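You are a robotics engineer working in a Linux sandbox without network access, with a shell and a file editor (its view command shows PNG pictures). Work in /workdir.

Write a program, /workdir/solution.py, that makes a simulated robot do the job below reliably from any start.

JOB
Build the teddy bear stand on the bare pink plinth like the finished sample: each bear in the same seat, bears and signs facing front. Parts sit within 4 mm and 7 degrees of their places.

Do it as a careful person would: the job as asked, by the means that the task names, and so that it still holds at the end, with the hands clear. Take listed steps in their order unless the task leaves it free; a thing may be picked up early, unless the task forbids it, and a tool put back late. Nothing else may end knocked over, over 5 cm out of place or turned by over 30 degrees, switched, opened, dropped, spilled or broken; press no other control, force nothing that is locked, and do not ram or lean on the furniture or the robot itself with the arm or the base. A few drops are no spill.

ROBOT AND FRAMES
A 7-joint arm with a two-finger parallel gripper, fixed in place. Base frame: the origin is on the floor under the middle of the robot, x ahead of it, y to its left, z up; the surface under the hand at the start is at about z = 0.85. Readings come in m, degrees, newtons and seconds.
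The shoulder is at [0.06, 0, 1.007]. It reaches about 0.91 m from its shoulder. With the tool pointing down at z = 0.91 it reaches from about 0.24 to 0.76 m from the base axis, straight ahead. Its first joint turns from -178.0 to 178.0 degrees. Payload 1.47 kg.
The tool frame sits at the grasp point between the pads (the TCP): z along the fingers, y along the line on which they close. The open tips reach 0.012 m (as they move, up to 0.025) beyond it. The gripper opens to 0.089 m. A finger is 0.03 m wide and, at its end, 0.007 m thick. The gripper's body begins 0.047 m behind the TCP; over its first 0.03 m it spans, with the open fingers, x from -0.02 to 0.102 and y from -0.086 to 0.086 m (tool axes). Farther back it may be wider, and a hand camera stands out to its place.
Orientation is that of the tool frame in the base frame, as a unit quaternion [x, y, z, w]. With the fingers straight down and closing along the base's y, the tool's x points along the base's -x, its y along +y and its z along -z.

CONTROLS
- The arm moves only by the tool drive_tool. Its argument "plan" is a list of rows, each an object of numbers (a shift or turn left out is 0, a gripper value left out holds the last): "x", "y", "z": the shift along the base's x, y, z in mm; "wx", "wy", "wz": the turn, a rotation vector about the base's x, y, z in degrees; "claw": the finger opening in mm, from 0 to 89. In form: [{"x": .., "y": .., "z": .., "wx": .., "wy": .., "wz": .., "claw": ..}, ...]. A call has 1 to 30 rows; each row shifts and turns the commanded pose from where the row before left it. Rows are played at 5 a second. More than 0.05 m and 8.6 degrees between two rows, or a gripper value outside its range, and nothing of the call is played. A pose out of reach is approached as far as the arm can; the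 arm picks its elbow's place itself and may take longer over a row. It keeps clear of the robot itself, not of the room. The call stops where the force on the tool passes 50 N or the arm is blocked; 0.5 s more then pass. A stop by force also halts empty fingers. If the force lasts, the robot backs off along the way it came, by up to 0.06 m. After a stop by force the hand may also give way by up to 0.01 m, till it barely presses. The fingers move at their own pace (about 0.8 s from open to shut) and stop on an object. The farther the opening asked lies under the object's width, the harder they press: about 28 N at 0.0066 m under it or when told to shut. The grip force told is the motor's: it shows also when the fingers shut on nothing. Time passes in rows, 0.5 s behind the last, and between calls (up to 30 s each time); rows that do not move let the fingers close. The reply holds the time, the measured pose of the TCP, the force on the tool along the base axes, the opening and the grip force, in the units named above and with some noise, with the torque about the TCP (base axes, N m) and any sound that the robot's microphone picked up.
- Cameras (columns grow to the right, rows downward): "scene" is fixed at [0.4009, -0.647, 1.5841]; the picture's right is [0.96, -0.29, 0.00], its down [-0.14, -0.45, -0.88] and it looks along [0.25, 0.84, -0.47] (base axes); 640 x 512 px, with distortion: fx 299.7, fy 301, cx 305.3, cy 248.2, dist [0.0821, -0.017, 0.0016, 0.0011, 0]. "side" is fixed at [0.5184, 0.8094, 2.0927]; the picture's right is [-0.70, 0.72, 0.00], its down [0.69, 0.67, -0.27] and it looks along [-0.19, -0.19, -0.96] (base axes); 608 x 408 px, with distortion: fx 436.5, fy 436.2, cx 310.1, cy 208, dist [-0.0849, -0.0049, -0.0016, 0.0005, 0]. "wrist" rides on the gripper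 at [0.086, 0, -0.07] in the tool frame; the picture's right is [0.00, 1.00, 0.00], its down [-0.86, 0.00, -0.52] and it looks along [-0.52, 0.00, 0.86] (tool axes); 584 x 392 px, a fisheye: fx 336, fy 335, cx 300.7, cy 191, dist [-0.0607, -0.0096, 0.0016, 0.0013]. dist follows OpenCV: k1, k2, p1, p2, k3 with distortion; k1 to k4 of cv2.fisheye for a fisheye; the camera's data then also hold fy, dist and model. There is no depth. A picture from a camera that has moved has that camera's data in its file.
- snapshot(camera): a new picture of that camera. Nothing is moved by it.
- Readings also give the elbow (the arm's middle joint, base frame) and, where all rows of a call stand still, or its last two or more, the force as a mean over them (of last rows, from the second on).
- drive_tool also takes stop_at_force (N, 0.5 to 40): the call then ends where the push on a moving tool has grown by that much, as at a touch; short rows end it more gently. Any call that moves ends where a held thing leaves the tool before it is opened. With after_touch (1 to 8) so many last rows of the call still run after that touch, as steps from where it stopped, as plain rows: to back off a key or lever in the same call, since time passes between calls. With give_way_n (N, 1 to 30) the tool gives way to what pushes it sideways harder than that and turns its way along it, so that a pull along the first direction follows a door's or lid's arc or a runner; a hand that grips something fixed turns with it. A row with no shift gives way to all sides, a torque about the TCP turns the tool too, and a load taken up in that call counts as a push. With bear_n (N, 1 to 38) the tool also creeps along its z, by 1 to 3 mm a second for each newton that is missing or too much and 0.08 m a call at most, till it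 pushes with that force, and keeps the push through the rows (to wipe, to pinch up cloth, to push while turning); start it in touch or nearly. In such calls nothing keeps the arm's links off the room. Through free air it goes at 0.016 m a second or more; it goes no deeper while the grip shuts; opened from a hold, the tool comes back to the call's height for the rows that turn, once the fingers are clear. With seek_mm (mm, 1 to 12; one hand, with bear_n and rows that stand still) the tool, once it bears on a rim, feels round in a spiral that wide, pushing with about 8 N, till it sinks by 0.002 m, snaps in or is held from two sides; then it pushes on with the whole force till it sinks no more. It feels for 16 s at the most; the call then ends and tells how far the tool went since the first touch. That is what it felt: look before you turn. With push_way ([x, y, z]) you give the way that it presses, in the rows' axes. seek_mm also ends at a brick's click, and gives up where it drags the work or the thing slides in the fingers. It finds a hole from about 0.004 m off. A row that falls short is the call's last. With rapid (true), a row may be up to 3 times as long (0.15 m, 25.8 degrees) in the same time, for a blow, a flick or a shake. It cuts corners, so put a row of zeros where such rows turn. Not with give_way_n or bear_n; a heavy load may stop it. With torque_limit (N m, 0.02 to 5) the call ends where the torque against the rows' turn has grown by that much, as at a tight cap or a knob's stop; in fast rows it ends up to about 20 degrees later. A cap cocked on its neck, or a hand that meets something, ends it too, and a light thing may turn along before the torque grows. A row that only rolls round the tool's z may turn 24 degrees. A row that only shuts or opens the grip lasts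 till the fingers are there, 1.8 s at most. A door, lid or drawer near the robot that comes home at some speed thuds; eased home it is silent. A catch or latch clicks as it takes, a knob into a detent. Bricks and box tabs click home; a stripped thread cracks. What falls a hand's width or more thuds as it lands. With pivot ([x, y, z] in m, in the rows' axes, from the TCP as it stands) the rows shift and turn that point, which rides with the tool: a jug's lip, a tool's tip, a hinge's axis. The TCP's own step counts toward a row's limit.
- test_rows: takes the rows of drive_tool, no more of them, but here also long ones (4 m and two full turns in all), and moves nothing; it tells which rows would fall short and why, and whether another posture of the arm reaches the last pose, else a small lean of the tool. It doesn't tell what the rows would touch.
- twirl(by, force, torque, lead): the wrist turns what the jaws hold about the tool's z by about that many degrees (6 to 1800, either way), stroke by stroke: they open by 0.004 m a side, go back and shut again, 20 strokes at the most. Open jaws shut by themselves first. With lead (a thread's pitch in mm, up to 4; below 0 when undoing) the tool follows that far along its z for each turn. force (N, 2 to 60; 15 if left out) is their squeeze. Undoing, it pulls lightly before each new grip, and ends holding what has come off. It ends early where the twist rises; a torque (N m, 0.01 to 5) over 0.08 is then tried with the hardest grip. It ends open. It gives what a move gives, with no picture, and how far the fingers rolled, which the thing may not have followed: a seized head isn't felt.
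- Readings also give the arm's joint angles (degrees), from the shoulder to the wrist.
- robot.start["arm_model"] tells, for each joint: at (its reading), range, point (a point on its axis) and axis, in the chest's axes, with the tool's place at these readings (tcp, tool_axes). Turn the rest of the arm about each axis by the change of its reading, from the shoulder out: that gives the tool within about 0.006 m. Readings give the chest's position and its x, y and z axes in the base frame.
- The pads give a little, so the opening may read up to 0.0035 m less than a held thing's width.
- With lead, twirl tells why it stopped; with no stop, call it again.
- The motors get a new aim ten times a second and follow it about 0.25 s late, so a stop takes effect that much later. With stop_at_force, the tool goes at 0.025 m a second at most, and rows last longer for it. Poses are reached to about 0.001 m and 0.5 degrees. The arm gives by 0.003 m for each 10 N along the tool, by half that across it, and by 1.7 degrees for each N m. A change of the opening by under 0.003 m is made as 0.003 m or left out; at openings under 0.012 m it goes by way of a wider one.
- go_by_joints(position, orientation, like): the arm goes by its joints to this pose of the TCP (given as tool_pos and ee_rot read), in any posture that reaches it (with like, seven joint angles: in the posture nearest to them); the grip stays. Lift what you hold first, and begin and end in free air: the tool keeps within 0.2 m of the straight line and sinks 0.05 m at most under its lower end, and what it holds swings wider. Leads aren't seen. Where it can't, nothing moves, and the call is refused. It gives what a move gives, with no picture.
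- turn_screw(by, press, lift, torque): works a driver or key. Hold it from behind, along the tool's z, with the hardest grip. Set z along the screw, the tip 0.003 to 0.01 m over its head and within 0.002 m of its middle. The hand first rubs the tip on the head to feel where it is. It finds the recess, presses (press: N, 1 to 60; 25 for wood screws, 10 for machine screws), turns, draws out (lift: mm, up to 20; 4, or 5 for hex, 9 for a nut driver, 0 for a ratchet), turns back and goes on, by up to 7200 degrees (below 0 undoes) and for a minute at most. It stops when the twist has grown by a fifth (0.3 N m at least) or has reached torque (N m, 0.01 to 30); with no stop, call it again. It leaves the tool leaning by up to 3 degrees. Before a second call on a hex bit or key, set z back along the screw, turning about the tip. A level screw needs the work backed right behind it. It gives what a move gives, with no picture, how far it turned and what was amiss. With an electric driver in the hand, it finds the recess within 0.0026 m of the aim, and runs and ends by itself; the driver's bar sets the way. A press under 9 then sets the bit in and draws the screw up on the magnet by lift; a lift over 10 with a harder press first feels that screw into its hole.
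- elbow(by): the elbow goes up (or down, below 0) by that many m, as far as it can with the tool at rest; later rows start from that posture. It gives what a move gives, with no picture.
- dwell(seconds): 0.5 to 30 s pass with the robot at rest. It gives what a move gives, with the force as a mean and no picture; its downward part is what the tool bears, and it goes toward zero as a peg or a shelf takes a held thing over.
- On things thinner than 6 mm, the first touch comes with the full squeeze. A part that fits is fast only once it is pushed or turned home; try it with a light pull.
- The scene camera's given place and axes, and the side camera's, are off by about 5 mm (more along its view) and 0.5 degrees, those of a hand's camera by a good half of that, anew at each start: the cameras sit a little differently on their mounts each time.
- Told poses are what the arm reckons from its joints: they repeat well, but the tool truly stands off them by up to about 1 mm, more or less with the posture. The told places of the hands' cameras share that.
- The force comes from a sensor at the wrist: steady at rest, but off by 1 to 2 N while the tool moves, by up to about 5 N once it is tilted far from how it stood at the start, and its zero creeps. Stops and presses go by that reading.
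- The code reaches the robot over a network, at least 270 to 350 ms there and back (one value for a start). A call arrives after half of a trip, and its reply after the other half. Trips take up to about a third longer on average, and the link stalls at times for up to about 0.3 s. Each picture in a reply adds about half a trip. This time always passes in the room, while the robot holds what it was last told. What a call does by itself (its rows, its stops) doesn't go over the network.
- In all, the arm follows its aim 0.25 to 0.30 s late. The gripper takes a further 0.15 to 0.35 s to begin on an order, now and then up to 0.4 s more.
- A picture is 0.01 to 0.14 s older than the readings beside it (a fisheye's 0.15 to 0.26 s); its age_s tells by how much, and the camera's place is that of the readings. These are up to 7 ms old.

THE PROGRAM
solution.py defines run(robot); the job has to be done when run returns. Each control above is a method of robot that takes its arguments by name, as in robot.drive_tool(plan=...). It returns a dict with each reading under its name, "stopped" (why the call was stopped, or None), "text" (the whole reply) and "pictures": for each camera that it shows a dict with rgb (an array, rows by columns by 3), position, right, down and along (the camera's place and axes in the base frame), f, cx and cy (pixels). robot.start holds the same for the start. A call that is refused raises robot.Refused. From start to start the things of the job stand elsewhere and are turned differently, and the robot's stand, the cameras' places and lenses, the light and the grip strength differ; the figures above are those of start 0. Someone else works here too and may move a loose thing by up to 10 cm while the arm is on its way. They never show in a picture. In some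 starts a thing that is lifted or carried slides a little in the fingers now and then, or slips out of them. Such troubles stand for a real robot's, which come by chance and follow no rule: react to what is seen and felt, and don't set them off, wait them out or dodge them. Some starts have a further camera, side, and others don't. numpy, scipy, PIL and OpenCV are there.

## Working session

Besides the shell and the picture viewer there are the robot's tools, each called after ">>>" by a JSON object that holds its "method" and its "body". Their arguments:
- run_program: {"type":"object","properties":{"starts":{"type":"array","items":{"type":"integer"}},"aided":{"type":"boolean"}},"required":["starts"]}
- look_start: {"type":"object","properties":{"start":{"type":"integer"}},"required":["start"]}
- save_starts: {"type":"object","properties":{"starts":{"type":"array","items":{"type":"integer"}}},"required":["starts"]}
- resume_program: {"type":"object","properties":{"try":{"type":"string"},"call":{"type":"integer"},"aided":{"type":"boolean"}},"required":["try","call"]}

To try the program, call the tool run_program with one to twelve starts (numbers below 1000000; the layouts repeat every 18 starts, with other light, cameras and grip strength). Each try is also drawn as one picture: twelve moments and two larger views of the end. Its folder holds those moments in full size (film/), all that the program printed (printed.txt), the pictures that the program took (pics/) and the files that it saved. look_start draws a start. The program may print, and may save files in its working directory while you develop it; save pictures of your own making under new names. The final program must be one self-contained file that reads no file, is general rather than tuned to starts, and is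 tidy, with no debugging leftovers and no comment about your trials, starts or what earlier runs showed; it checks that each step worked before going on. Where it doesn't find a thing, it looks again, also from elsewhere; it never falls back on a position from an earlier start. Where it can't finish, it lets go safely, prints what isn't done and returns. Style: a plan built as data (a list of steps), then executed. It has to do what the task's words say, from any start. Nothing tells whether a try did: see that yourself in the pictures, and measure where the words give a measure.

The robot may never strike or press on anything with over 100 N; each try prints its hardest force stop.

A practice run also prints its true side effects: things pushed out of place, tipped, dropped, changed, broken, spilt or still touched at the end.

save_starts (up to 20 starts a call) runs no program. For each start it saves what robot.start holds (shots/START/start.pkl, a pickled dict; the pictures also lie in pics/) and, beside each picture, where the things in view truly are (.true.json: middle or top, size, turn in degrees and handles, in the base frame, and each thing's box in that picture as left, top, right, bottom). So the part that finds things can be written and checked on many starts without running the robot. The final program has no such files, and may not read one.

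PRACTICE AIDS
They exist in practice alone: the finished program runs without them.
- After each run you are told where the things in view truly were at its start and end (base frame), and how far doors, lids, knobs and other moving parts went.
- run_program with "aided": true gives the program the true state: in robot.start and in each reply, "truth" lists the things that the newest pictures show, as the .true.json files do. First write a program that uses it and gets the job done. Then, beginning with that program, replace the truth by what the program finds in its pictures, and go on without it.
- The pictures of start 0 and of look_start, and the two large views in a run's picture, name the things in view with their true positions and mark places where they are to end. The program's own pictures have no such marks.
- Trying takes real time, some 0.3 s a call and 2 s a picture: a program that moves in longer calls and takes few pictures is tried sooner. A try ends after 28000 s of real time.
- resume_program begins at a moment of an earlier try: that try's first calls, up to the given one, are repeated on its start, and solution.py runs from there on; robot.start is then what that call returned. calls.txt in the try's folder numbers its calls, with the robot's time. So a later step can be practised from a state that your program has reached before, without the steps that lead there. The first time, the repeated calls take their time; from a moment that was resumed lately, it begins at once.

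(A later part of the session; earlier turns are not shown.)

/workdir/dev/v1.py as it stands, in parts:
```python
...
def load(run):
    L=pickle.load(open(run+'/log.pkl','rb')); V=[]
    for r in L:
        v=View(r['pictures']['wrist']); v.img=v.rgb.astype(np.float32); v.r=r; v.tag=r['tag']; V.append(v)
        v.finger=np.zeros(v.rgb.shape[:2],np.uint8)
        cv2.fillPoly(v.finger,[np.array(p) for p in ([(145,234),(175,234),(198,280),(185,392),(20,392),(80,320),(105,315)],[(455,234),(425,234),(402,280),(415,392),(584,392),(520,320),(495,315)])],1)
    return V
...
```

View /tmp/m.png

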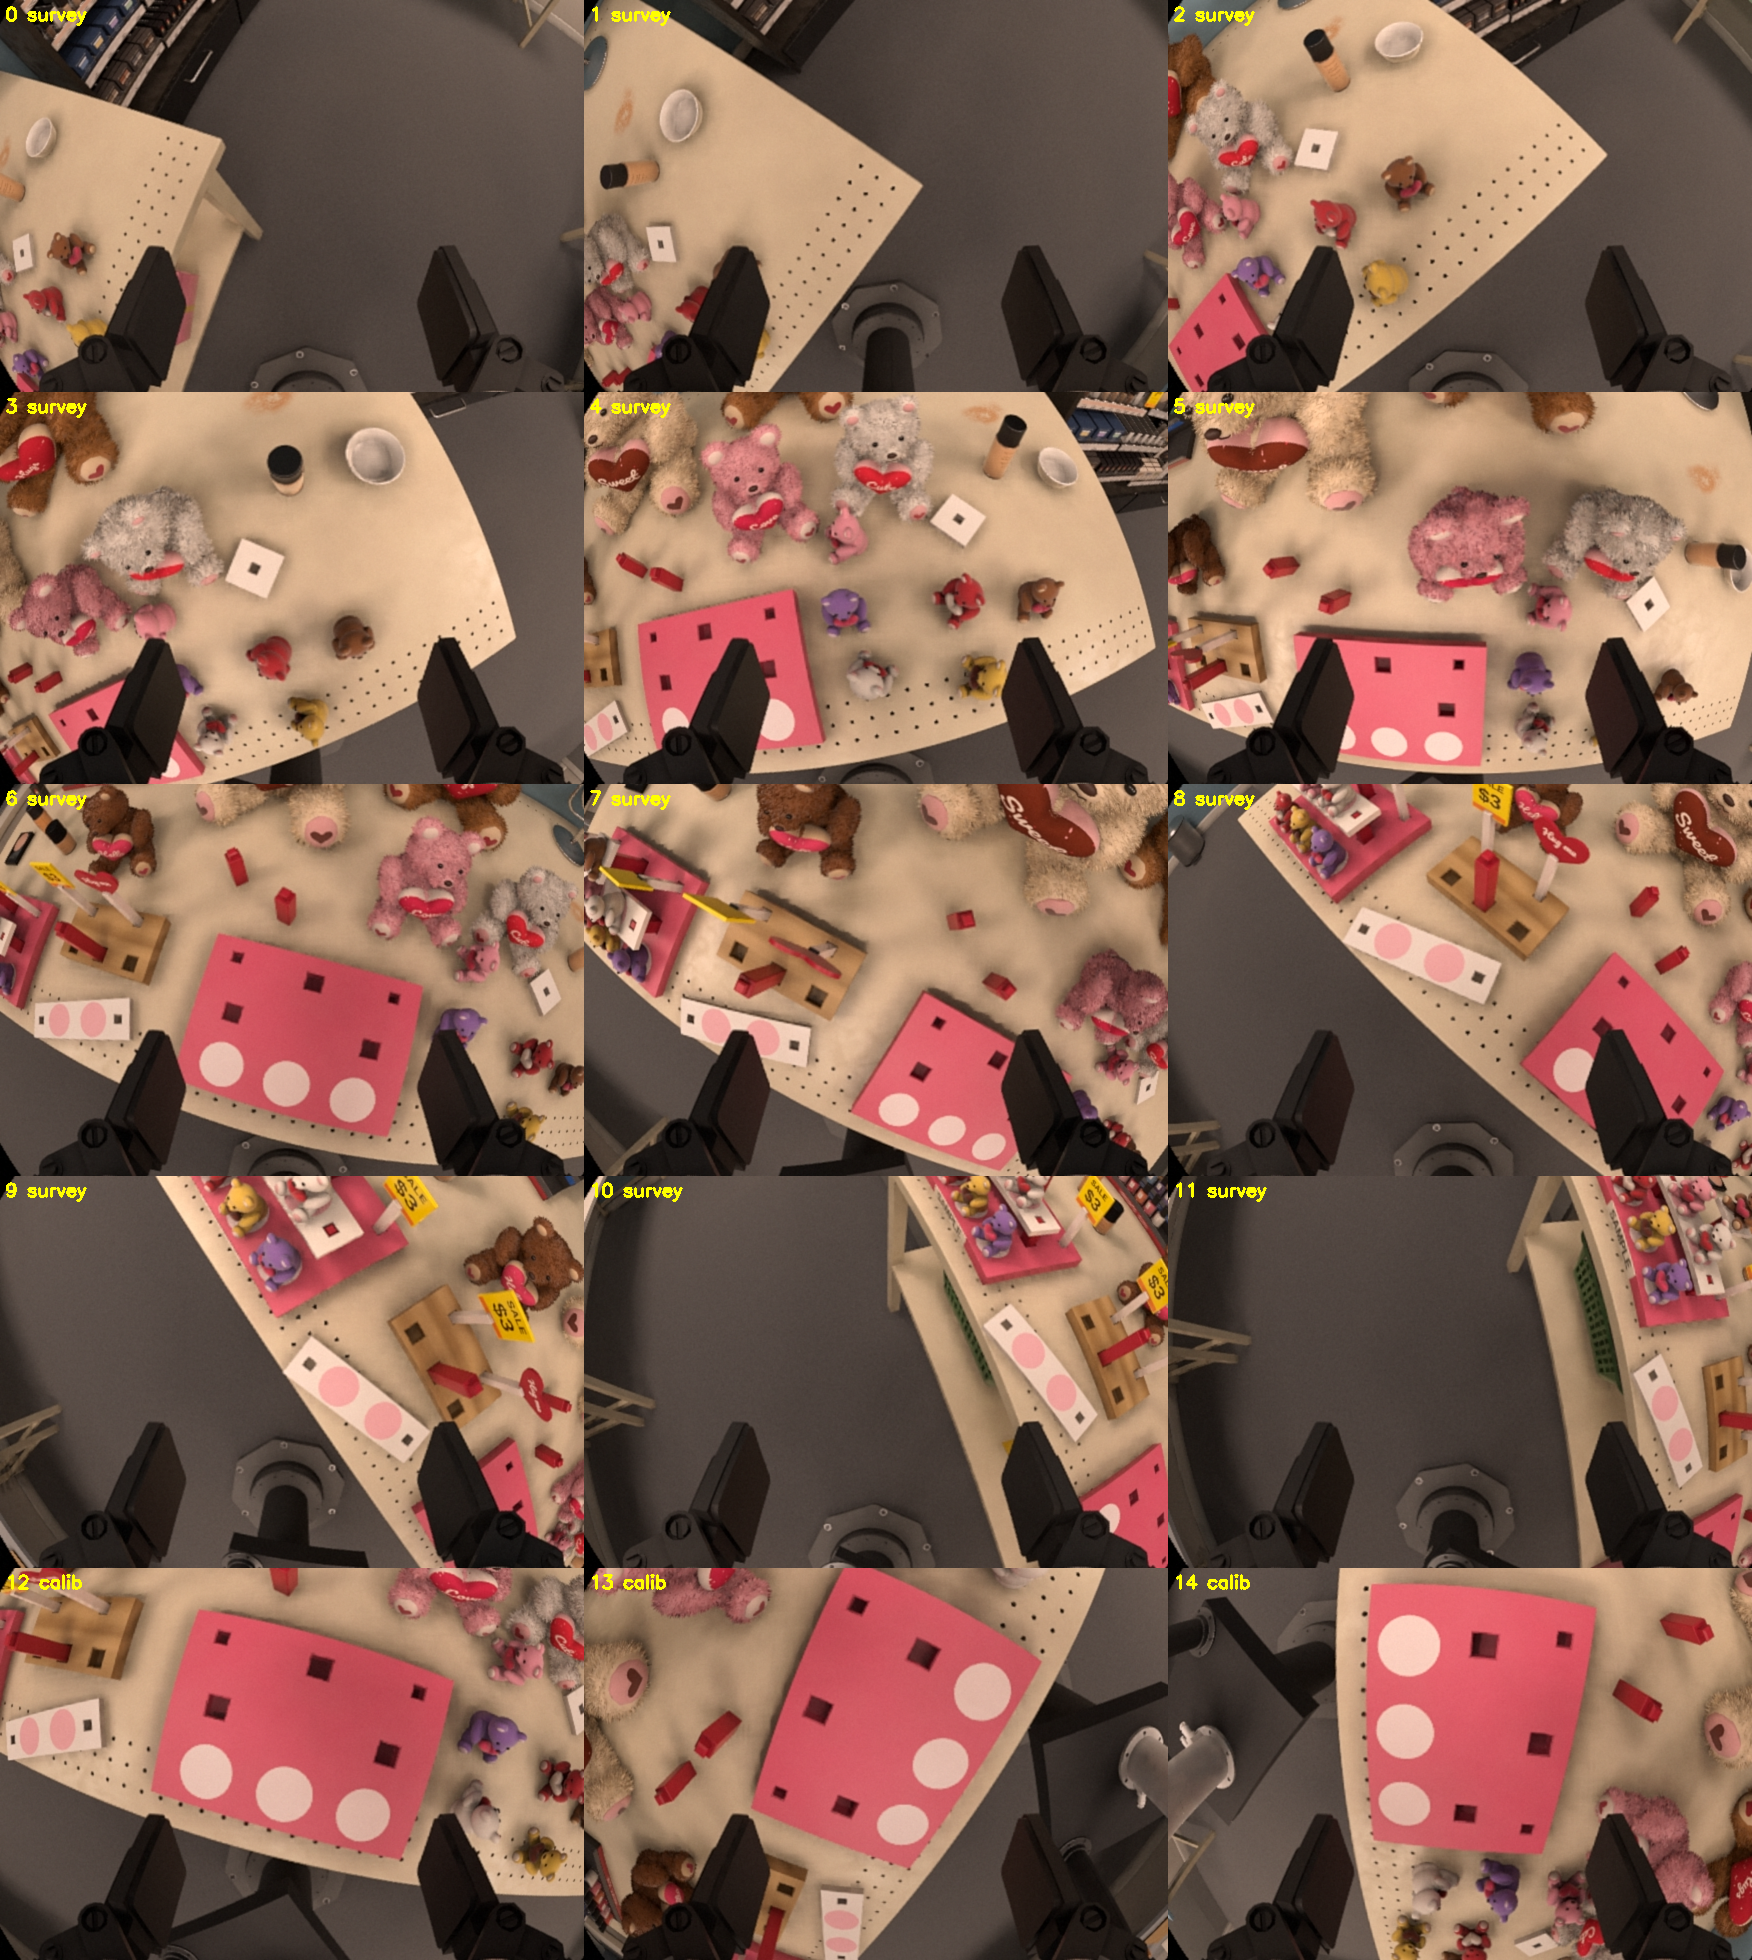

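```bash
cd /workdir; ls; ls dev runs; cat dev/base.py; cat dev/mk.sh
```

```text
dev
pics
runs
shots
solution.py
start0
dev:
base.py
bearfit.py
cam0.py
e1.py
e2.py
e3.py
e4.py
mk.sh
mont.py
partfit.py
v1.py

runs:
002_start7
003_start0
004_start0
005_start0
006_start0
007_start0
007_start1
007_start10
007_start11
007_start2
007_start3
007_start4
007_start5
007_start6
007_start7
007_start8
007_start9
import numpy as np, pickle, json, time
import cv2
from scipy.spatial.transform import Rotation

def rot(v):
    return cv2.Rodrigues(np.asarray(v,float))[0]
def rotvec(R):
    return Rotation.from_matrix(R).as_rotvec()
def rx(a): return rot([np.radians(a),0,0])
def ry(a): return rot([0,np.radians(a),0])
def rz(a): return rot([0,0,np.radians(a)])
def frame(R=np.eye(3),p=(0,0,0)):
    T=np.eye(4);T[:3,:3]=R;T[:3,3]=p;return T
def inv(T): return frame(T[:3,:3].T,-T[:3,:3].T@T[:3,3])
def hand_pose(p,yaw,lean=0):
    "yaw: side on which the camera is; lean: fingers point to that side"
    return frame(rz(yaw)@ry(-lean)@rx(180),p)
def tool_of(r): return frame(Rotation.from_quat(r['ee_rot']).as_matrix(),r['tool_pos'])

class Arm:
    def __init__(s,start):
        m=start['arm_model']; C=np.array(start['chest axes']).T; c=np.array(start['chest position'])
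        s.at=np.radians(m['at']); s.lim=np.radians(m['range'])
        s.pt=np.array(m['point'])@C.T+c; s.ax=np.array(m['axis'])@C.T; s.ax/=np.linalg.norm(s.ax,axis=1)[:,None]
        s.tcp=frame(Rotation.from_matrix(C@np.array(m['tool_axes']).T).as_matrix(),C@m['tcp']+c)
    def fk(s,q):
        R=np.eye(3);t=np.zeros(3);P=[];A=[]
        for p,a,d in zip(s.pt,s.ax,q-s.at):
            P.append(R@p+t);A.append(R@a)
            Q=rot(a*d); t=t+R@(p-Q@p); R=R@Q
        T=frame(R,t)@s.tcp
        P=np.array(P);A=np.array(A)
        return T,np.vstack([np.cross(A,T[:3,3]-P).T,A.T*0.3])
    def ik(s,T,q=None):
        if q is None:
            az=np.arctan2(T[1,3]-s.pt[0,1],T[0,3]-s.pt[0,0])
            yaw=np.arctan2(-T[0,1],T[1,1])+np.pi
            q=np.array([az,0.3,0,1.4,0,1.4,(az-yaw+np.pi)%(2*np.pi)-np.pi])
        for i in range(60):
            F,J=s.fk(q)
            e=np.r_[T[:3,3]-F[:3,3],0.3*rotvec(T[:3,:3]@F[:3,:3].T)]
            Ji=J.T@np.linalg.inv(J@J.T+1e-4*np.eye(6))
            n=np.zeros(7);n[2]=-0.5*q[2]
            d=Ji@e+(n-np.linalg.pinv(J)@J@n)
            q=np.clip(q+d*min(1,0.4/np.abs(d).max()),s.lim[:,0],s.lim[:,1])
            if np.abs(d).max()<1e-3: break
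        return q,np.linalg.norm(e)

class Dev:
    def __init__(s,robot):
        s.robot=robot; s.r=robot.start; s.arm=Arm(robot.start); s.log=[]; s.truth=robot.start.get('truth')
    @property
    def T(s): return tool_of(s.r)
    def move(s,T,step=0.04,turn=8,claw=None,quiet=True,still=0,**kw):
        C=s.T; d=T[:3,3]-C[:3,3]; w=np.degrees(rotvec(T[:3,:3]@C[:3,:3].T))
        n=min(30-still,max(1,int(np.ceil(max(np.linalg.norm(d)/step,np.linalg.norm(w)/turn)))))
        row=dict(x=d[0]*1000/n,y=d[1]*1000/n,z=d[2]*1000/n,wx=w[0]/n,wy=w[1]/n,wz=w[2]/n)
        if claw is not None: row['claw']=claw
        s.r=s.robot.drive_tool(plan=[row]*n+[{'x':0}]*still,**kw)
        e=s.T[:3,3]-T[:3,3]
        if not quiet or np.linalg.norm(e)>0.002 or s.r['stopped']: print('move err',np.round(e*1000,1),np.round(np.degrees(rotvec(s.T[:3,:3]@T[:3,:3].T)),2),s.r['joint angles'],s.r['stopped'],s.r['ft_force'],s.r['opening'])
        return s.r
    def go(s,T):
        q,e=s.arm.ik(T)
        if e>0.002: print('no ik',e,T[:3,3]); return None
        try:
            s.r=s.robot.go_by_joints(position=list(T[:3,3]),orientation=list(Rotation.from_matrix(T[:3,:3]).as_quat()),like=list(np.degrees(q)))
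        except s.robot.Refused as ex:
            print('refused',ex); return None
        print('go',np.round(np.degrees(q)),s.r['joint angles'],np.round((s.T[:3,3]-T[:3,3])*1000,1),s.r['stopped'],s.r['clock'])
        return s.r
    def claw(s,w,n=1):
        s.r=s.robot.drive_tool(plan=[{'claw':w}]*n); return s.r
    def snap(s,tag='',cam='wrist'):
        r=s.robot.snapshot(camera=cam); r['tag']=tag; r['last']={k:v for k,v in s.r.items() if k not in('pictures','truth')}; s.log.append(r); s.truth=r.get('truth'); return r
    def save(s): pickle.dump(s.log,open('log.pkl','wb'))
def cam_pose(target,dist,yaw,lean):
    "tool pose with the camera axis through the target"
    T=hand_pose((0,0,0),yaw,lean)
    T[:3,3]=np.array(target)-T[:3,:3]@(np.array([0.086,0,-0.07])+dist*np.array([-0.45,0,0.893]))
    return T
#!/bin/bash
cat /workdir/dev/base.py /workdir/dev/$1 > /workdir/solution.py
```

```bash
cd /workdir; cat dev/v1.py; cat dev/cam0.py; cat dev/bearfit.py
```

```text
from cam0 import *
from scipy.optimize import least_squares
def ball(paint,c,h,R=np.eye(3)): return (True,paint,np.array(c)/1000,np.array(h)/1000*np.ones(3),R)
def box(paint,c,h,R=np.eye(3)): return (False,paint,np.array(c)/1000,np.array(h)/1000*np.ones(3),R)
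def mirrored(*ps):
    M=np.diag([-1,1,1]); return list(ps)+[(r,p,M@c,h,M@R@M) for r,p,c,h,R in ps]
class Shape:
    def __init__(s,pieces,T=np.eye(4)):
        s.pieces=pieces
        s.round=np.array([p[0] for p in pieces]); s.paint=np.array([p[1] for p in pieces])
        s.c=np.array([p[2] for p in pieces])@T[:3,:3].T+T[:3,3]; s.h=np.array([p[3] for p in pieces]); s.A=T[:3,:3]@np.array([p[4] for p in pieces])
    def cast(s,eye,D):
        B=s.A/s.h[:,None,:]
        o=np.einsum('mi,mij->mj',eye-s.c,B); d=np.einsum('ni,mij->nmj',D,B)
        a=(d*d).sum(-1); b=(d*o).sum(-1); q=b*b-a*((o*o).sum(-1)-1)
        t=np.where(q>0,(-b-np.sqrt(np.abs(q)))/a,np.inf)
        with np.errstate(divide='ignore',invalid='ignore'):
            near=((-np.sign(d)-o)/d).max(-1); far=((np.sign(d)-o)/d).min(-1)
        t=np.where(s.round,t,np.where(near<far,near,np.inf)); t[t<0]=np.inf
        i=t.argmin(1); t=t[np.arange(len(D)),i]
        return np.where(np.isfinite(t),i,-1),t
    def outline(s,eye,step):
        "unit-space points U, tangents, piece index"
        U=[];Tn=[];I=[]
        for i in range(len(s.c)):
            if s.paint[i]=='': continue
            B=s.A[i]*s.h[i]
            if s.round[i]:
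                o=np.linalg.solve(B,eye-s.c[i]); oo=o@o
                e1=np.cross(o,[0.3,0.5,0.81]); e1/=np.linalg.norm(e1); e2=np.cross(o,e1)/np.sqrt(oo)
                n=max(8,int(2*np.pi*np.sort(s.h[i])[1:].mean()/step)); a=np.arange(n)[:,None]*2*np.pi/n
                U.append(o/oo+np.sqrt(1-1/oo)*(np.cos(a)*e1+np.sin(a)*e2)); Tn.append((np.cos(a)*e2-np.sin(a)*e1)@B.T); I.append(np.full(n,i))
            else:
                o=np.linalg.solve(B,eye-s.c[i])
                for k in range(3):
                    n=int(2*s.h[i,k]/step)
                    if n<2: continue
                    for a in(-1,1):
                        for b in(-1,1):
                            if (o[(k+1)%3]*a>1)==(o[(k+2)%3]*b>1): continue
                            u=np.zeros((n,3)); u[:,k]=np.linspace(-1,1,n+2)[1:-1]; u[:,(k+1)%3]=a; u[:,(k+2)%3]=b
                            U.append(u); Tn.append(np.tile(B[:,k],(n,1))); I.append(np.full(n,i))
        return np.vstack(U),np.vstack(Tn),np.concatenate(I)
    def at(s,U,I): return s.c[I]+np.einsum('nij,nj->ni',s.A[I],U*s.h[I])
def unit(v): return v/np.linalg.norm(v,axis=-1,keepdims=True)
def contour(sh,v,px=2.5):
    eye=v.pose[:3,3]; dist=np.linalg.norm(sh.c.mean(0)-eye); e=dist/v.f[0]
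    U,Tn,I=sh.outline(eye,px*e); X=sh.at(U,I)
    m=unit(np.cross(Tn,X-eye)); m*=np.sign(((X-sh.c[I])*m).sum(1))[:,None]
    ii,ti=sh.cast(eye,X-0.6*e*m-eye); io,to=sh.cast(eye,X+0.9*e*m-eye)
    paint=np.r_[sh.paint,['none']]
    ok=(ii==I)&(paint[io]!=paint[I])&((to>0.985)|(np.abs(to-1)*dist<0.003))
    uv=v.project(X); t=unit(v.project(X+1e-4*unit(Tn))-uv); n=t[:,::-1]*[1,-1]
    g=((v.project(X+1e-4*m)-uv)*n).sum(1)/1e-4; n*=np.sign(g)[:,None]
    h,w=v.rgb.shape[:2]
    ok&=(uv>6).all(1)&(uv<[w-7,h-7]).all(1)&(v.finger[np.clip(uv[:,1],0,h-1).astype(int),np.clip(uv[:,0],0,w-1).astype(int)]==0)
    return U[ok],I[ok],uv[ok],n[ok],io[ok]
def search(v,uv,n,R):
    s=np.arange(-R-2,R+2.01,0.5); t=n[:,::-1]*[1,-1]
    P=0
    for k in(-1,0,1):
        q=(uv[:,None]+s[None,:,None]*n[:,None]+k*t[:,None]).astype(np.float32)
        P=P+cv2.remap(v.img,q[...,0],q[...,1],cv2.INTER_LINEAR)/3
    D=P[:,2:]-P[:,:-2]; s=s[1:-1]
    D=D+1.0*(D-D.mean(-1,keepdims=True))
    mag=np.linalg.norm(D,axis=-1)
    j=(mag*np.exp(-0.5*(s/R)**2))[:,3:-3].argmax(1)+3; r=np.arange(len(j))
    W=np.stack([(D[r,j+k]*D[r,j]).sum(-1) for k in range(-3,4)],1); W=np.maximum(W-0.3*W.max(1,keepdims=True),0)
    off=s[j]+(W*np.arange(-3,4)*0.5).sum(1)/(W.sum(1)+1e-9)
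    return off,mag[r,j]
def load(run):
    L=pickle.load(open(run+'/log.pkl','rb')); V=[]
    for r in L:
        v=View(r['pictures']['wrist']); v.img=v.rgb.astype(np.float32); v.r=r; v.tag=r['tag']; V.append(v)
        v.finger=np.zeros(v.rgb.shape[:2],np.uint8)
        cv2.fillPoly(v.finger,[np.array(p) for p in ([(145,234),(175,234),(198,280),(185,392),(20,392),(80,320),(105,315)],[(455,234),(425,234),(402,280),(415,392),(584,392),(520,320),(495,315)])],1)
    return V
def twist(x): return frame(rot(x[3:6]),x[:3])
def bundle(build,x0,V,Rs,sig=None,scale=0.4,px=3,verbose=True):
    "build(x) -> (list of (Shape, view indices), mount correction)"
    x=np.array(x0,float)
    for R in Rs:
        items,M=build(x); obs=[]
        for v in V: v.pose=v.told@M
        for k,(sh,vi) in enumerate(items):
            for i in vi:
                U,I,uv,n,io=contour(sh,V[i],px)
                if len(U)==0: continue
                off,mag=search(V[i],uv,n,R); ok=mag>10
                obs.append((k,i,U[ok],I[ok],(uv+off[:,None]*n)[ok],n[ok]))
        def res(y):
            items,M=build(y)
            for v in V: v.pose=v.told@M
            out=[((V[i].project(items[k][0].at(U,I))-uv)*n).sum(1) for k,i,U,I,uv,n in obs]
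            if sig is not None: out.append((y-x0)/sig*scale)
            return np.concatenate(out)
        o=least_squares(res,x,loss='cauchy',f_scale=max(scale,R/4),x_scale='jac',max_nfev=8); x=o.x
        r=res(x)
        if verbose: print(R,len(r),'med',np.median(np.abs(r)).round(3))
    return x,obs
def draw(v,shs,box=None,z=3):
    im=v.rgb[:,:,::-1]; x0,y0,x1,y1=box or (0,0,584,392)
    im=cv2.resize(im[y0:y1,x0:x1],None,fx=z,fy=z,interpolation=cv2.INTER_CUBIC)
    for sh in shs:
        U,I,uv,n,io=contour(sh,v,1.5)
        for p in (uv-[x0,y0]+0.5)*z-0.5: cv2.circle(im,(int(p[0]*16),int(p[1]*16)),12,(0,255,0),-1,cv2.LINE_AA,4)
    return im
from base import *
class View:
    def __init__(s,p):
        s.rgb=p['rgb']; s.told=frame(Rotation.from_matrix(np.array([p['right'],p['down'],p['along']]).T).as_matrix(),p['position']); s.pose=s.told
        s.f=np.array([p['f'],p['fy']]); s.c=np.array([p['cx'],p['cy']]); s.k=np.array(p['dist'])
    def project(s,X):
        P=(X-s.pose[:3,3])@s.pose[:3,:3]
        r=np.hypot(P[...,0],P[...,1])+1e-12; t=np.arctan2(r,P[...,2]); t2=t*t
        td=t*(1+t2*(s.k[0]+t2*(s.k[1]+t2*(s.k[2]+t2*s.k[3]))))
        return P[...,:2]*(td/r)[...,None]*s.f+s.c
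def ortho(v,T,w,h,res=0.00025):
    x,y=np.meshgrid(np.arange(-w,w,res),np.arange(h,-h,-res))
    X=np.stack([x,y,0*x],-1)@T[:3,:3].T+T[:3,3]
    uv=v.project(X).astype(np.float32)
    im=cv2.remap(v.rgb[:,:,::-1],uv[...,0],uv[...,1],cv2.INTER_CUBIC)
    for a in np.arange(-0.2,0.2,0.01):
        c=(255,0,0) if round(a*100)%5==0 else (90,90,0)
        i=int(round((a+w)/res)); j=int(round((h-a)/res))
        if 0<=i<im.shape[1]: im[::3,i]=c
        if 0<=j<im.shape[0]: im[j,::3]=c
    return im
from v1 import *
def R3(a): return rz(a[2])@ry(a[1])@rx(a[0])
spec=[ # paint, mirrored, centre, half, angles(x,y,z)
('fur',0,(0,3,52),(19,17,17),(0,0,0)),
('fur',0,(0,-11,48),(8,7,6),(0,0,0)),
('fur',0,(0,4,21),(19,17,20),(0,0,0)),
('fur',0,(0,4,4),(19,18,4.5),(0,0,0)),
('fur',1,(15,3,66),(6,4,6.5),(0,0,0)),
('fur',1,(19.5,-3,29),(5.5,14,7),(35,0,-10)),
('fur',1,(15,-12,7),(7,14,7),(0,0,20)),
('fur',1,(19,-22,8),(7,6,8),(0,0,20)),
('heart',1,(5,-15,26),(7,5,11),(0,35,0)),
('dark',0,(0,-16.7,51),(3,2,2),(0,0,0)),
('dark',1,(7,-10.6,57),(2,2,2),(0,0,0)),
]
def pack():
    x=[];s=[]
    for p,m,c,h,a in spec:
        x+=list(c)+list(h)+list(a); s+=[3 if m else 1e-4,3,3,2,2,2,10 if p!='dark' else .01]+([10,10] if m and p!='dark' else [.01,.01])
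    return np.array(x,float),np.array(s)
def bear(x):
    out=[]
    for k,(p,m,*_) in enumerate(spec):
        y=x[9*k:9*k+9]; b=ball(p,y[:3],np.abs(y[3:6]),R3(y[6:]))
        out+=mirrored(b) if m else [b]
    return out
if __name__=='__main__':
    V=load('/workdir/runs/004_start0')[16:31]; M=twist(np.load('/tmp/mount0.npy'))
    xb,sb=pack()
    def build(x): return [(Shape(bear(x[3:]),frame(rz(x[2]),(x[0],x[1],0.85))),range(len(V)))],M
    x0=np.r_[.538,.075,-31,xb]; sig=np.r_[.0003,.0003,1,sb]
    x,obs=bundle(build,x0,V,[5,4,3,3,2],sig=sig/2,px=2.5)
    print(x[:3]); print(x[3:].reshape(-1,9).round(1)); np.save('/tmp/bear.npy',x)
    sh=build(x)[0][0][0]
    ims=[draw(v,[sh],(235,90,365,240),3) for v in V]
    cv2.imwrite('/tmp/m.png',np.vstack([np.hstack(ims[i:i+5]) for i in range(0,15,5)]))
```

```bash
cd /workdir; cat dev/partfit.py; cat dev/e4.py; cat dev/e3.py; cat dev/mont.py
```

```text
from v1 import *
V=load('/workdir/runs/004_start0')[:17]; M=twist(np.load('/tmp/mount0.npy'))
L=pickle.load(open('/workdir/runs/003_start0/log.pkl','rb'))
for r in L: r['tag']=''
pickle.dump(L,open('/workdir/runs/003_start0/log.pkl','wb'))
V+=load('/workdir/runs/003_start0')
def post(H,p): return [box('red',(0,0,(H-p[2])/2),(p[0],p[0],(H-p[2])/2)),box('red',(0,0,H-p[2]/2),(p[1],p[1],p[2]/2))]
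def P(x,z): return frame(rz(x[2]),(x[0],x[1],z))
def crop(v,sh,r=60,z=3):
    c=v.project(sh.c.mean(0)).astype(int); c=np.clip(c,r,[584-r,392-r]); return draw(v,[sh],(c[0]-r,c[1]-r,c[0]+r,c[1]+r),z)
rows=[]
def b(x): return [(Shape(post(74,x[3:]),P(x,.85)),[0,2,4,5,6,9,10,11,17,18,19])],M
x,_=bundle(b,[.355,.565,158,10,6,9],V,[3,2,2],px=1.5); print('short',x); rows.append([crop(V[i],b(x)[0][0][0],40,4)[:300,:300] for i in (2,4,5,18,17)])
def sale(p): return [box('white',(0,0,p[0]/2),(p[1],p[1],p[0]/2)),box('yellow',(0,0,(p[2]+p[3])/2),(p[4],p[5],(p[3]-p[2])/2))]
def b(x): return [(Shape(sale(x[3:]),P(x,.856)),[10,11,13,19,20,21,22])],M
x,_=bundle(b,[.101,.719,-45,116,6,112,174,27,2],V,[5,3,2,2],px=1.5); print('sale',x); rows.append([crop(V[i],b(x)[0][0][0],75,2) for i in (10,11,19,20,21)])
def heart(p): return [box('white',(0,0,p[0]/2),(p[1],p[1],p[0]/2))]+mirrored(ball('red',(p[2],0,p[3]),(p[4],1.5,p[5]),ry(p[6])),ball('red',(p[7],0,p[8]),(p[9],1.5,p[10]),ry(p[11])))
def b(x): return [(Shape(heart(x[3:]),P(x,.856)),[10,11,13,19,20,21])],M
x0=np.array([.169,.651,-45,116,6,17,144,17,17,20,10,128,12,26,45])
x,_=bundle(b,x0,V,[5,3,2,2],px=1.5,sig=np.r_[.001,.001,1,3,.2,np.full(4,2),10,np.full(4,2),10]); print('heart',x.round(4)); rows.append([crop(V[i],b(x)[0][0][0],75,2) for i in (10,11,19,20,13)])
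def lstep(p): return [box('',(0,0,5.9),(105,29,5.9)),box('white',(0,0,12),(p[0],p[1],.01))]+mirrored(box('hole',(p[2],0,12),(p[3],p[3],.03)),ball('dot',(p[4],0,12),(p[5],p[5],.1)))
def b(x): return [(Shape(lstep(x[3:]),P(x,.85)),[0,1,7,9,10,11,14,20,21])],M
x,_=bundle(b,[.028,.578,-49,105,29,85,7,38,25.5],V,[4,3,2,2],px=3); print('long',x); rows.append([crop(V[i],b(x)[0][0][0],75,2) for i in (7,10,11,20,21)])
def holder(p): return [box('wood',(0,0,12),(p[0],p[1],12))]+mirrored(box('hole',(p[2],p[3],24),(p[4],p[4],.03)))
def b(x): return [(Shape(holder(x[3:]),P(x,.85)),[0,7,9,10,11,14,19,20,21])],M
x,_=bundle(b,[.112,.662,-45,90,48,60,-28,11],V,[4,3,2,2],px=3); print('holder',x)
def b(x): return [(Shape(post(129,x[3:]),P(x,.856))  ,[10,11,19,20,21,22])],M
x,_=bundle(b,[.092,.643,-45,10,6,9],V,[3,2,2],px=1.5); print('tall',x)
cv2.imwrite('/tmp/m.png',np.vstack([np.hstack(r) for r in rows]))
def run(robot):
    d=Dev(robot)
    pl=[t for t in d.truth if t['name']=='bear stand plinth'][0]; c=np.array(pl['centre'])
    a0=np.degrees(np.arctan2(c[1],c[0]-0.06))
    def ring(az,far):
        r,z,lean=(0.64,1.18,24) if far else (0.44,1.16,46)
        return hand_pose((0.06+r*np.cos(np.radians(az)),r*np.sin(np.radians(az)),z),az,lean)
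    first=True
    for k,az in enumerate(np.arange(a0-84,a0+71,14)):
        P=ring(az,k%2)
        if first: d.go(P); first=False
        d.move(P,still=1,quiet=False); d.snap('survey')
    for dy,dist,lean in[(0,.33,25),(-80,.32,5),(80,.32,5)]:
        P=cam_pose(c,dist,a0+dy,lean); d.go(P); d.move(P,still=1); d.snap('calib')
    d.save()
def tip(w): return 0.0591+np.sqrt(0.055**2-(w/2-0.009)**2)-0.150+0.061
def O(x,y,z,a): return frame(rz(a),(x,y,z))
def up(T,h): T=T.copy(); T[2,3]+=h; return T
def run(robot):
    d=Dev(robot)
    PL=O(0.28563,0.43498,0.85,-48.815)
    def near(name,c): return min([t for t in d.truth if t['name']==name],key=lambda t:np.linalg.norm(np.array(t['centre'])-c),default=None)
    def job(name,src,dst,G,w,depth,rise=0.06,high=1.08):
        P=src@G; Q=dst@G
        d.claw(w); 
        A=up(P,0.09); 
        if d.go(A) is None: 
            A=up(P,0.05); d.go(A)
        d.move(A,still=1); d.snap(name+' pre')
        d.move(P,step=0.02,still=1,stop_at_force=10); d.snap(name+' open')
        r=d.claw(0); print('GRIP',name,r['opening'],r['grasp_force'],r['ft_force'])
        d.move(up(P,rise),step=0.02,still=1,quiet=False); d.snap(name+' lift')
        B=up(P,rise); B[:2,3]=B[:2,3]-0.06*B[:2,3]/np.linalg.norm(B[:2,3]); B[2,3]=max(high,B[2,3]); d.move(B)
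        C=up(Q,depth+0.03); C[2,3]=max(C[2,3],high); d.move(C)
        d.move(up(Q,depth+0.006)); d.move(up(Q,depth+0.006),still=1,quiet=False); d.snap(name+' hover'); print('  hover',near(name,Q[:3,3]))
        r=d.move(up(Q,-0.008),step=0.003,stop_at_force=5,quiet=False)
        print('  seated dz',(d.T[:3,3]-Q[:3,3])*1000, r['ft_force'],r['torque'])
        d.snap(name+' in')
        d.claw(w); T=d.T; d.move(up(T,0.07),still=1); d.snap(name+' done'); print('  done',near(name,dst[:3,3]),dst[:3,3].round(4))
        T=d.T; T[2,3]=max(T[2,3],1.11); d.move(T)
    job('short post',O(0.35488,0.56571,0.85,68.26),PL@O(.085,.0035,.006,90),hand_pose((0,0,.058),0,15),45,0.02,high=1.0)
    job('short post',O(0.338,0.719,0.85,58),PL@O(-.085,.0035,.006,90),hand_pose((0,0,.058),0,25),45,0.02,high=1.0)
    job('long step',O(0.02743,0.57744,0.85,-48.53),PL@O(0,.0035,.069,0),hand_pose((0,0,.0235),180,0),72,0.011,high=1.03)
    job('tall post',O(0.09189,0.64255,0.856,45),PL@O(0,.0655,.006,90),hand_pose((0,0,.108),0,25),45,0.02,high=1.05)
    job('square step',O(0.674,0.068,0.85,-31),PL@O(0,.0655,.124,90),hand_pose((0,0,.0235),0,0),75,0.011,high=1.06)
    job('sale sign',O(0.1005,0.71897,0.856,-45),PL@O(.1,.0715,.006,0),hand_pose((0,0,.158),180,35),30,0.02,rise=0.03,high=1.12)
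    job('heart sign',O(0.1682,0.6504,0.856,-45),PL@O(-.1,.0715,.006,0),hand_pose((0,0,.145),180,25),30,0.02,rise=0.03,high=1.1)
    d.go(cam_pose(PL[:3,3]+[0,0,.05],0.4,60,50)); d.move(d.T,still=1); d.snap('end')
    d.save()
import sys,pickle,cv2,numpy as np
run,a,b=sys.argv[1],int(sys.argv[2]),int(sys.argv[3])
L=pickle.load(open(run+'/log.pkl','rb'))[a:b]
ims=[]
for i,r in enumerate(L):
    im=list(r['pictures'].values())[0]['rgb'][:,:,::-1].copy()
    im=cv2.resize(im,(584,392))
    cv2.putText(im,f"{a+i} {r['tag']}",(5,20),0,0.6,(0,255,255),2); ims.append(im)
n=3
while len(ims)%n: ims.append(ims[0]*0)
cv2.imwrite('/tmp/m.png',np.vstack([np.hstack(ims[i:i+n]) for i in range(0,len(ims),n)]))
```

```bash
cd /workdir; python dev/mont.py runs/007_start0 0 15; cat shots/0/pics/*wrist*.true.json | head -c 3000; ls shots/0/pics; python - <<'E'
import pickle
L=pickle.load(open('runs/007_start0/log.pkl','rb'))
seen={}
for r in L:
    for t in r['truth']:
        seen[(t['name'],tuple(round(c,2) for c in t['centre']))]=t
for k,t in sorted(seen.items()): print({a:b for a,b in t.items() if a!='box'})
E
```

```text
{"time_s": 0.0, "things": [{"name": "bear stand plinth", "centre": [0.286, 0.435, 0.863], "size": [0.27, 0.194, 0.026], "yaw": -49.0, "tilt": 0, "foot_top_z": [0.85, 0.876], "box": [149, -88, 491, 196]}, {"name": "short post", "centre": [0.338, 0.719, 0.887], "size": [0.02, 0.02, 0.074], "yaw": 58.0, "tilt": 0, "foot_top_z": [0.85, 0.924], "box": [524, 102, 569, 144]}, {"name": "short post", "centre": [0.355, 0.565, 0.887], "size": [0.02, 0.02, 0.074], "yaw": 158.0, "tilt": 0, "foot_top_z": [0.85, 0.924], "box": [422, 104, 467, 148]}, {"name": "tall post", "centre": [0.092, 0.643, 0.92], "size": [0.02, 0.02, 0.129], "yaw": -45.0, "tilt": 0, "foot_top_z": [0.856, 0.985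], "box": [464, -127, 598, -15]}, {"name": "long step", "centre": [0.028, 0.578, 0.856], "size": [0.21, 0.058, 0.012], "yaw": -49.0, "tilt": 0, "foot_top_z": [0.85, 0.862], "box": [352, -153, 529, -44]}, {"name": "square step", "centre": [0.674, 0.068, 0.856], "size": [0.058, 0.058, 0.012], "yaw": 59.0, "tilt": 0, "foot_top_z": [0.85, 0.862], "box": [93, 276, 129, 311]}, {"name": "heart sign", "centre": [0.169, 0.651, 0.936], "size": [0.07, 0.012, 0.161], "yaw": -45.0, "tilt": 0, "foot_top_z": [0.856, 1.017], "box": [473, -96, 626, 46]}, {"name": "sale sign", "centre": [0.101, 0.719, 0.943], "size": [0.054, 0.012, 0.174], "yaw": -45.0, "tilt": 0, "foot_top_z": [0.856, 1.03], "box": [522, -90, 605, -9]}, {"name": "pocket bear", "centre": [0.538, 0.075, 0.887], "size": [0.056, 0.056, 0.073], "yaw": -31.0, "tilt": 0, "foot_top_z": [0.85, 0.923], "box": [63, 218, 104, 279]}, {"name": "pocket bear", "centre": [0.572, 0.277, 0.887], "size": [0.056, 0.056, 0.073], "yaw": -25.0, "tilt": 0, "foot_top_z": [0.85, 0.923], "box": [181, 243, 224, 308]}, {"name": "pocket bear", "centre": [0.367, 0.237, 0.887], "size": [0.056, 0.056, 0.073], "yaw": -29.0, "tilt": 0, "foot_top_z": [0.85, 0.923], "box": [114, 98, 169, 170]}, {"name": "pocket bear", "centre": [0.627, 0.182, 0.887], "size": [0.056, 0.056, 0.073], "yaw": -53.0, "tilt": 0, "foot_top_z": [0.85, 0.923]}, {"name": "pocket bear", "centre": [0.454, 0.196, 0.887], "size": [0.056, 0.056, 0.073], "yaw": -79.0, "tilt": 0, "foot_top_z": [0.85, 0.923], "box": [101, 170, 149, 231]}, {"name": "pocket bear", "centre": [0.507, 0.349, 0.887], "size": [0.056, 0.056, 0.073], "yaw": -26.0, "tilt": 0, "foot_top_z": [0.85, 0.923], "box": [221, 206, 270, 275]}, {"name": "little teddy bear", "centre": [0.539, 0.495, 0.907], "corners": [[0.591, 0.518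, 0.864], [0.548, 0.551, 0.864], [0.458, 0.478, 0.864], [0.546, 0.412, 0.864]], "top_z": 1.011, "box": [296, 191, 427, 364]}, {"name": "little teddy bear", "centre": [0.671, 0.378, 0.907], "corners": [[0.707, 0.429, 0.864], [0.592, 0.404, 0.862], [0.642, 0.3, 0.864], [0.726, 0.363, 0.878]], "top_z": 1.002, "box": [218, 269, 320, 396]}]}000_scene.json
000_scene.png
000_scene.true.json
000_side.json
000_side.png
000_side.true.json
000_wrist.json
000_wrist.png
000_wrist.true.json
{'name': 'bear stand plinth', 'centre': [0.286, 0.435, 0.863], 'size': [0.27, 0.194, 0.026], 'yaw': -49.0, 'tilt': 0, 'foot_top_z': [0.85, 0.876]}
{'name': 'finished sample', 'centre': [-0.117, 0.865, 0.956], 'size': [0.27, 0.194, 0.212], 'yaw': -47.0, 'tilt': 0, 'foot_top_z': [0.85, 1.061]}
{'name': 'foundation tester bottle', 'centre': [0.785, 0.247, 0.897], 'size': [0.037, 0.037, 0.095], 'yaw': -45.0, 'tilt': 0, 'foot_top_z': [0.85, 0.945]}
{'name': 'heart sign', 'centre': [0.169, 0.651, 0.936], 'size': [0.07, 0.012, 0.161], 'yaw': -45.0, 'tilt': 0, 'foot_top_z': [0.856, 1.017]}
{'name': 'little teddy bear', 'centre': [0.205, 0.826, 0.904], 'corners': [[0.256, 0.854, 0.864], [0.212, 0.885, 0.864], [0.127, 0.806, 0.86], [0.227, 0.746, 0.86]], 'top_z': 1.001}
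{'name': 'little teddy bear', 'centre': [0.539, 0.495, 0.907], 'corners': [[0.591, 0.518, 0.864], [0.548, 0.551, 0.864], [0.458, 0.478, 0.864], [0.546, 0.412, 0.864]], 'top_z': 1.011}
{'name': 'little teddy bear', 'centre': [0.671, 0.378, 0.907], 'corners': [[0.707, 0.429, 0.864], [0.592, 0.404, 0.862], [0.642, 0.3, 0.864], [0.726, 0.363, 0.878]], 'top_z': 1.002}
{'name': 'long step', 'centre': [0.028, 0.578, 0.856], 'size': [0.21, 0.058, 0.012], 'yaw': -49.0, 'tilt': 0, 'foot_top_z': [0.85, 0.862]}
{'name': 'pocket bear', 'centre': [0.367, 0.237, 0.887], 'size': [0.056, 0.056, 0.073], 'yaw': -29.0, 'tilt': 0, 'foot_top_z': [0.85, 0.923]}
{'name': 'pocket bear', 'centre': [0.454, 0.196, 0.887], 'size': [0.056, 0.056, 0.073], 'yaw': -79.0, 'tilt': 0, 'foot_top_z': [0.85, 0.923]}
{'name': 'pocket bear', 'centre': [0.507, 0.349, 0.887], 'size': [0.056, 0.056, 0.073], 'yaw': -26.0, 'tilt': 0, 'foot_top_z': [0.85, 0.923]}
{'name': 'pocket bear', 'centre': [0.538, 0.075, 0.887], 'size': [0.056, 0.056, 0.073], 'yaw': -31.0, 'tilt': 0, 'foot_top_z': [0.85, 0.923]}
{'name': 'pocket bear', 'centre': [0.572, 0.277, 0.887], 'size': [0.056, 0.056, 0.073], 'yaw': -25.0, 'tilt': 0, 'foot_top_z': [0.85, 0.923]}
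{'name': 'pocket bear', 'centre': [0.627, 0.182, 0.887], 'size': [0.056, 0.056, 0.073], 'yaw': -53.0, 'tilt': 0, 'foot_top_z': [0.85, 0.923]}
{'name': 'post holder', 'centre': [0.112, 0.662, 0.862], 'size': [0.18, 0.096, 0.024], 'yaw': -45.0, 'tilt': 0, 'foot_top_z': [0.85, 0.874]}
{'name': 'sale sign', 'centre': [0.101, 0.719, 0.943], 'size': [0.054, 0.012, 0.174], 'yaw': -45.0, 'tilt': 0, 'foot_top_z': [0.856, 1.03]}
{'name': 'sample dish', 'centre': [0.849, 0.156, 0.865], 'size': [0.076, 0.074, 0.031], 'yaw': -45.0, 'tilt': 0, 'foot_top_z': [0.85, 0.881]}
{'name': 'short post', 'centre': [0.338, 0.719, 0.887], 'size': [0.02, 0.02, 0.074], 'yaw': 58.0, 'tilt': 0, 'foot_top_z': [0.85, 0.924]}
{'name': 'short post', 'centre': [0.355, 0.565, 0.887], 'size': [0.02, 0.02, 0.074], 'yaw': 158.0, 'tilt': 0, 'foot_top_z': [0.85, 0.924]}
{'name': 'square step', 'centre': [0.674, 0.068, 0.856], 'size': [0.058, 0.058, 0.012], 'yaw': 59.0, 'tilt': 0, 'foot_top_z': [0.85, 0.862]}
{'name': 'tall post', 'centre': [0.092, 0.643, 0.92], 'size': [0.02, 0.02, 0.129], 'yaw': -45.0, 'tilt': 0, 'foot_top_z': [0.856, 0.985]}
{'name': 'tester cap', 'centre': [0.785, 0.247, 0.951], 'size': [0.035, 0.035, 0.037], 'yaw': -45.0, 'tilt': 0, 'foot_top_z': [0.933, 0.97]}
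```

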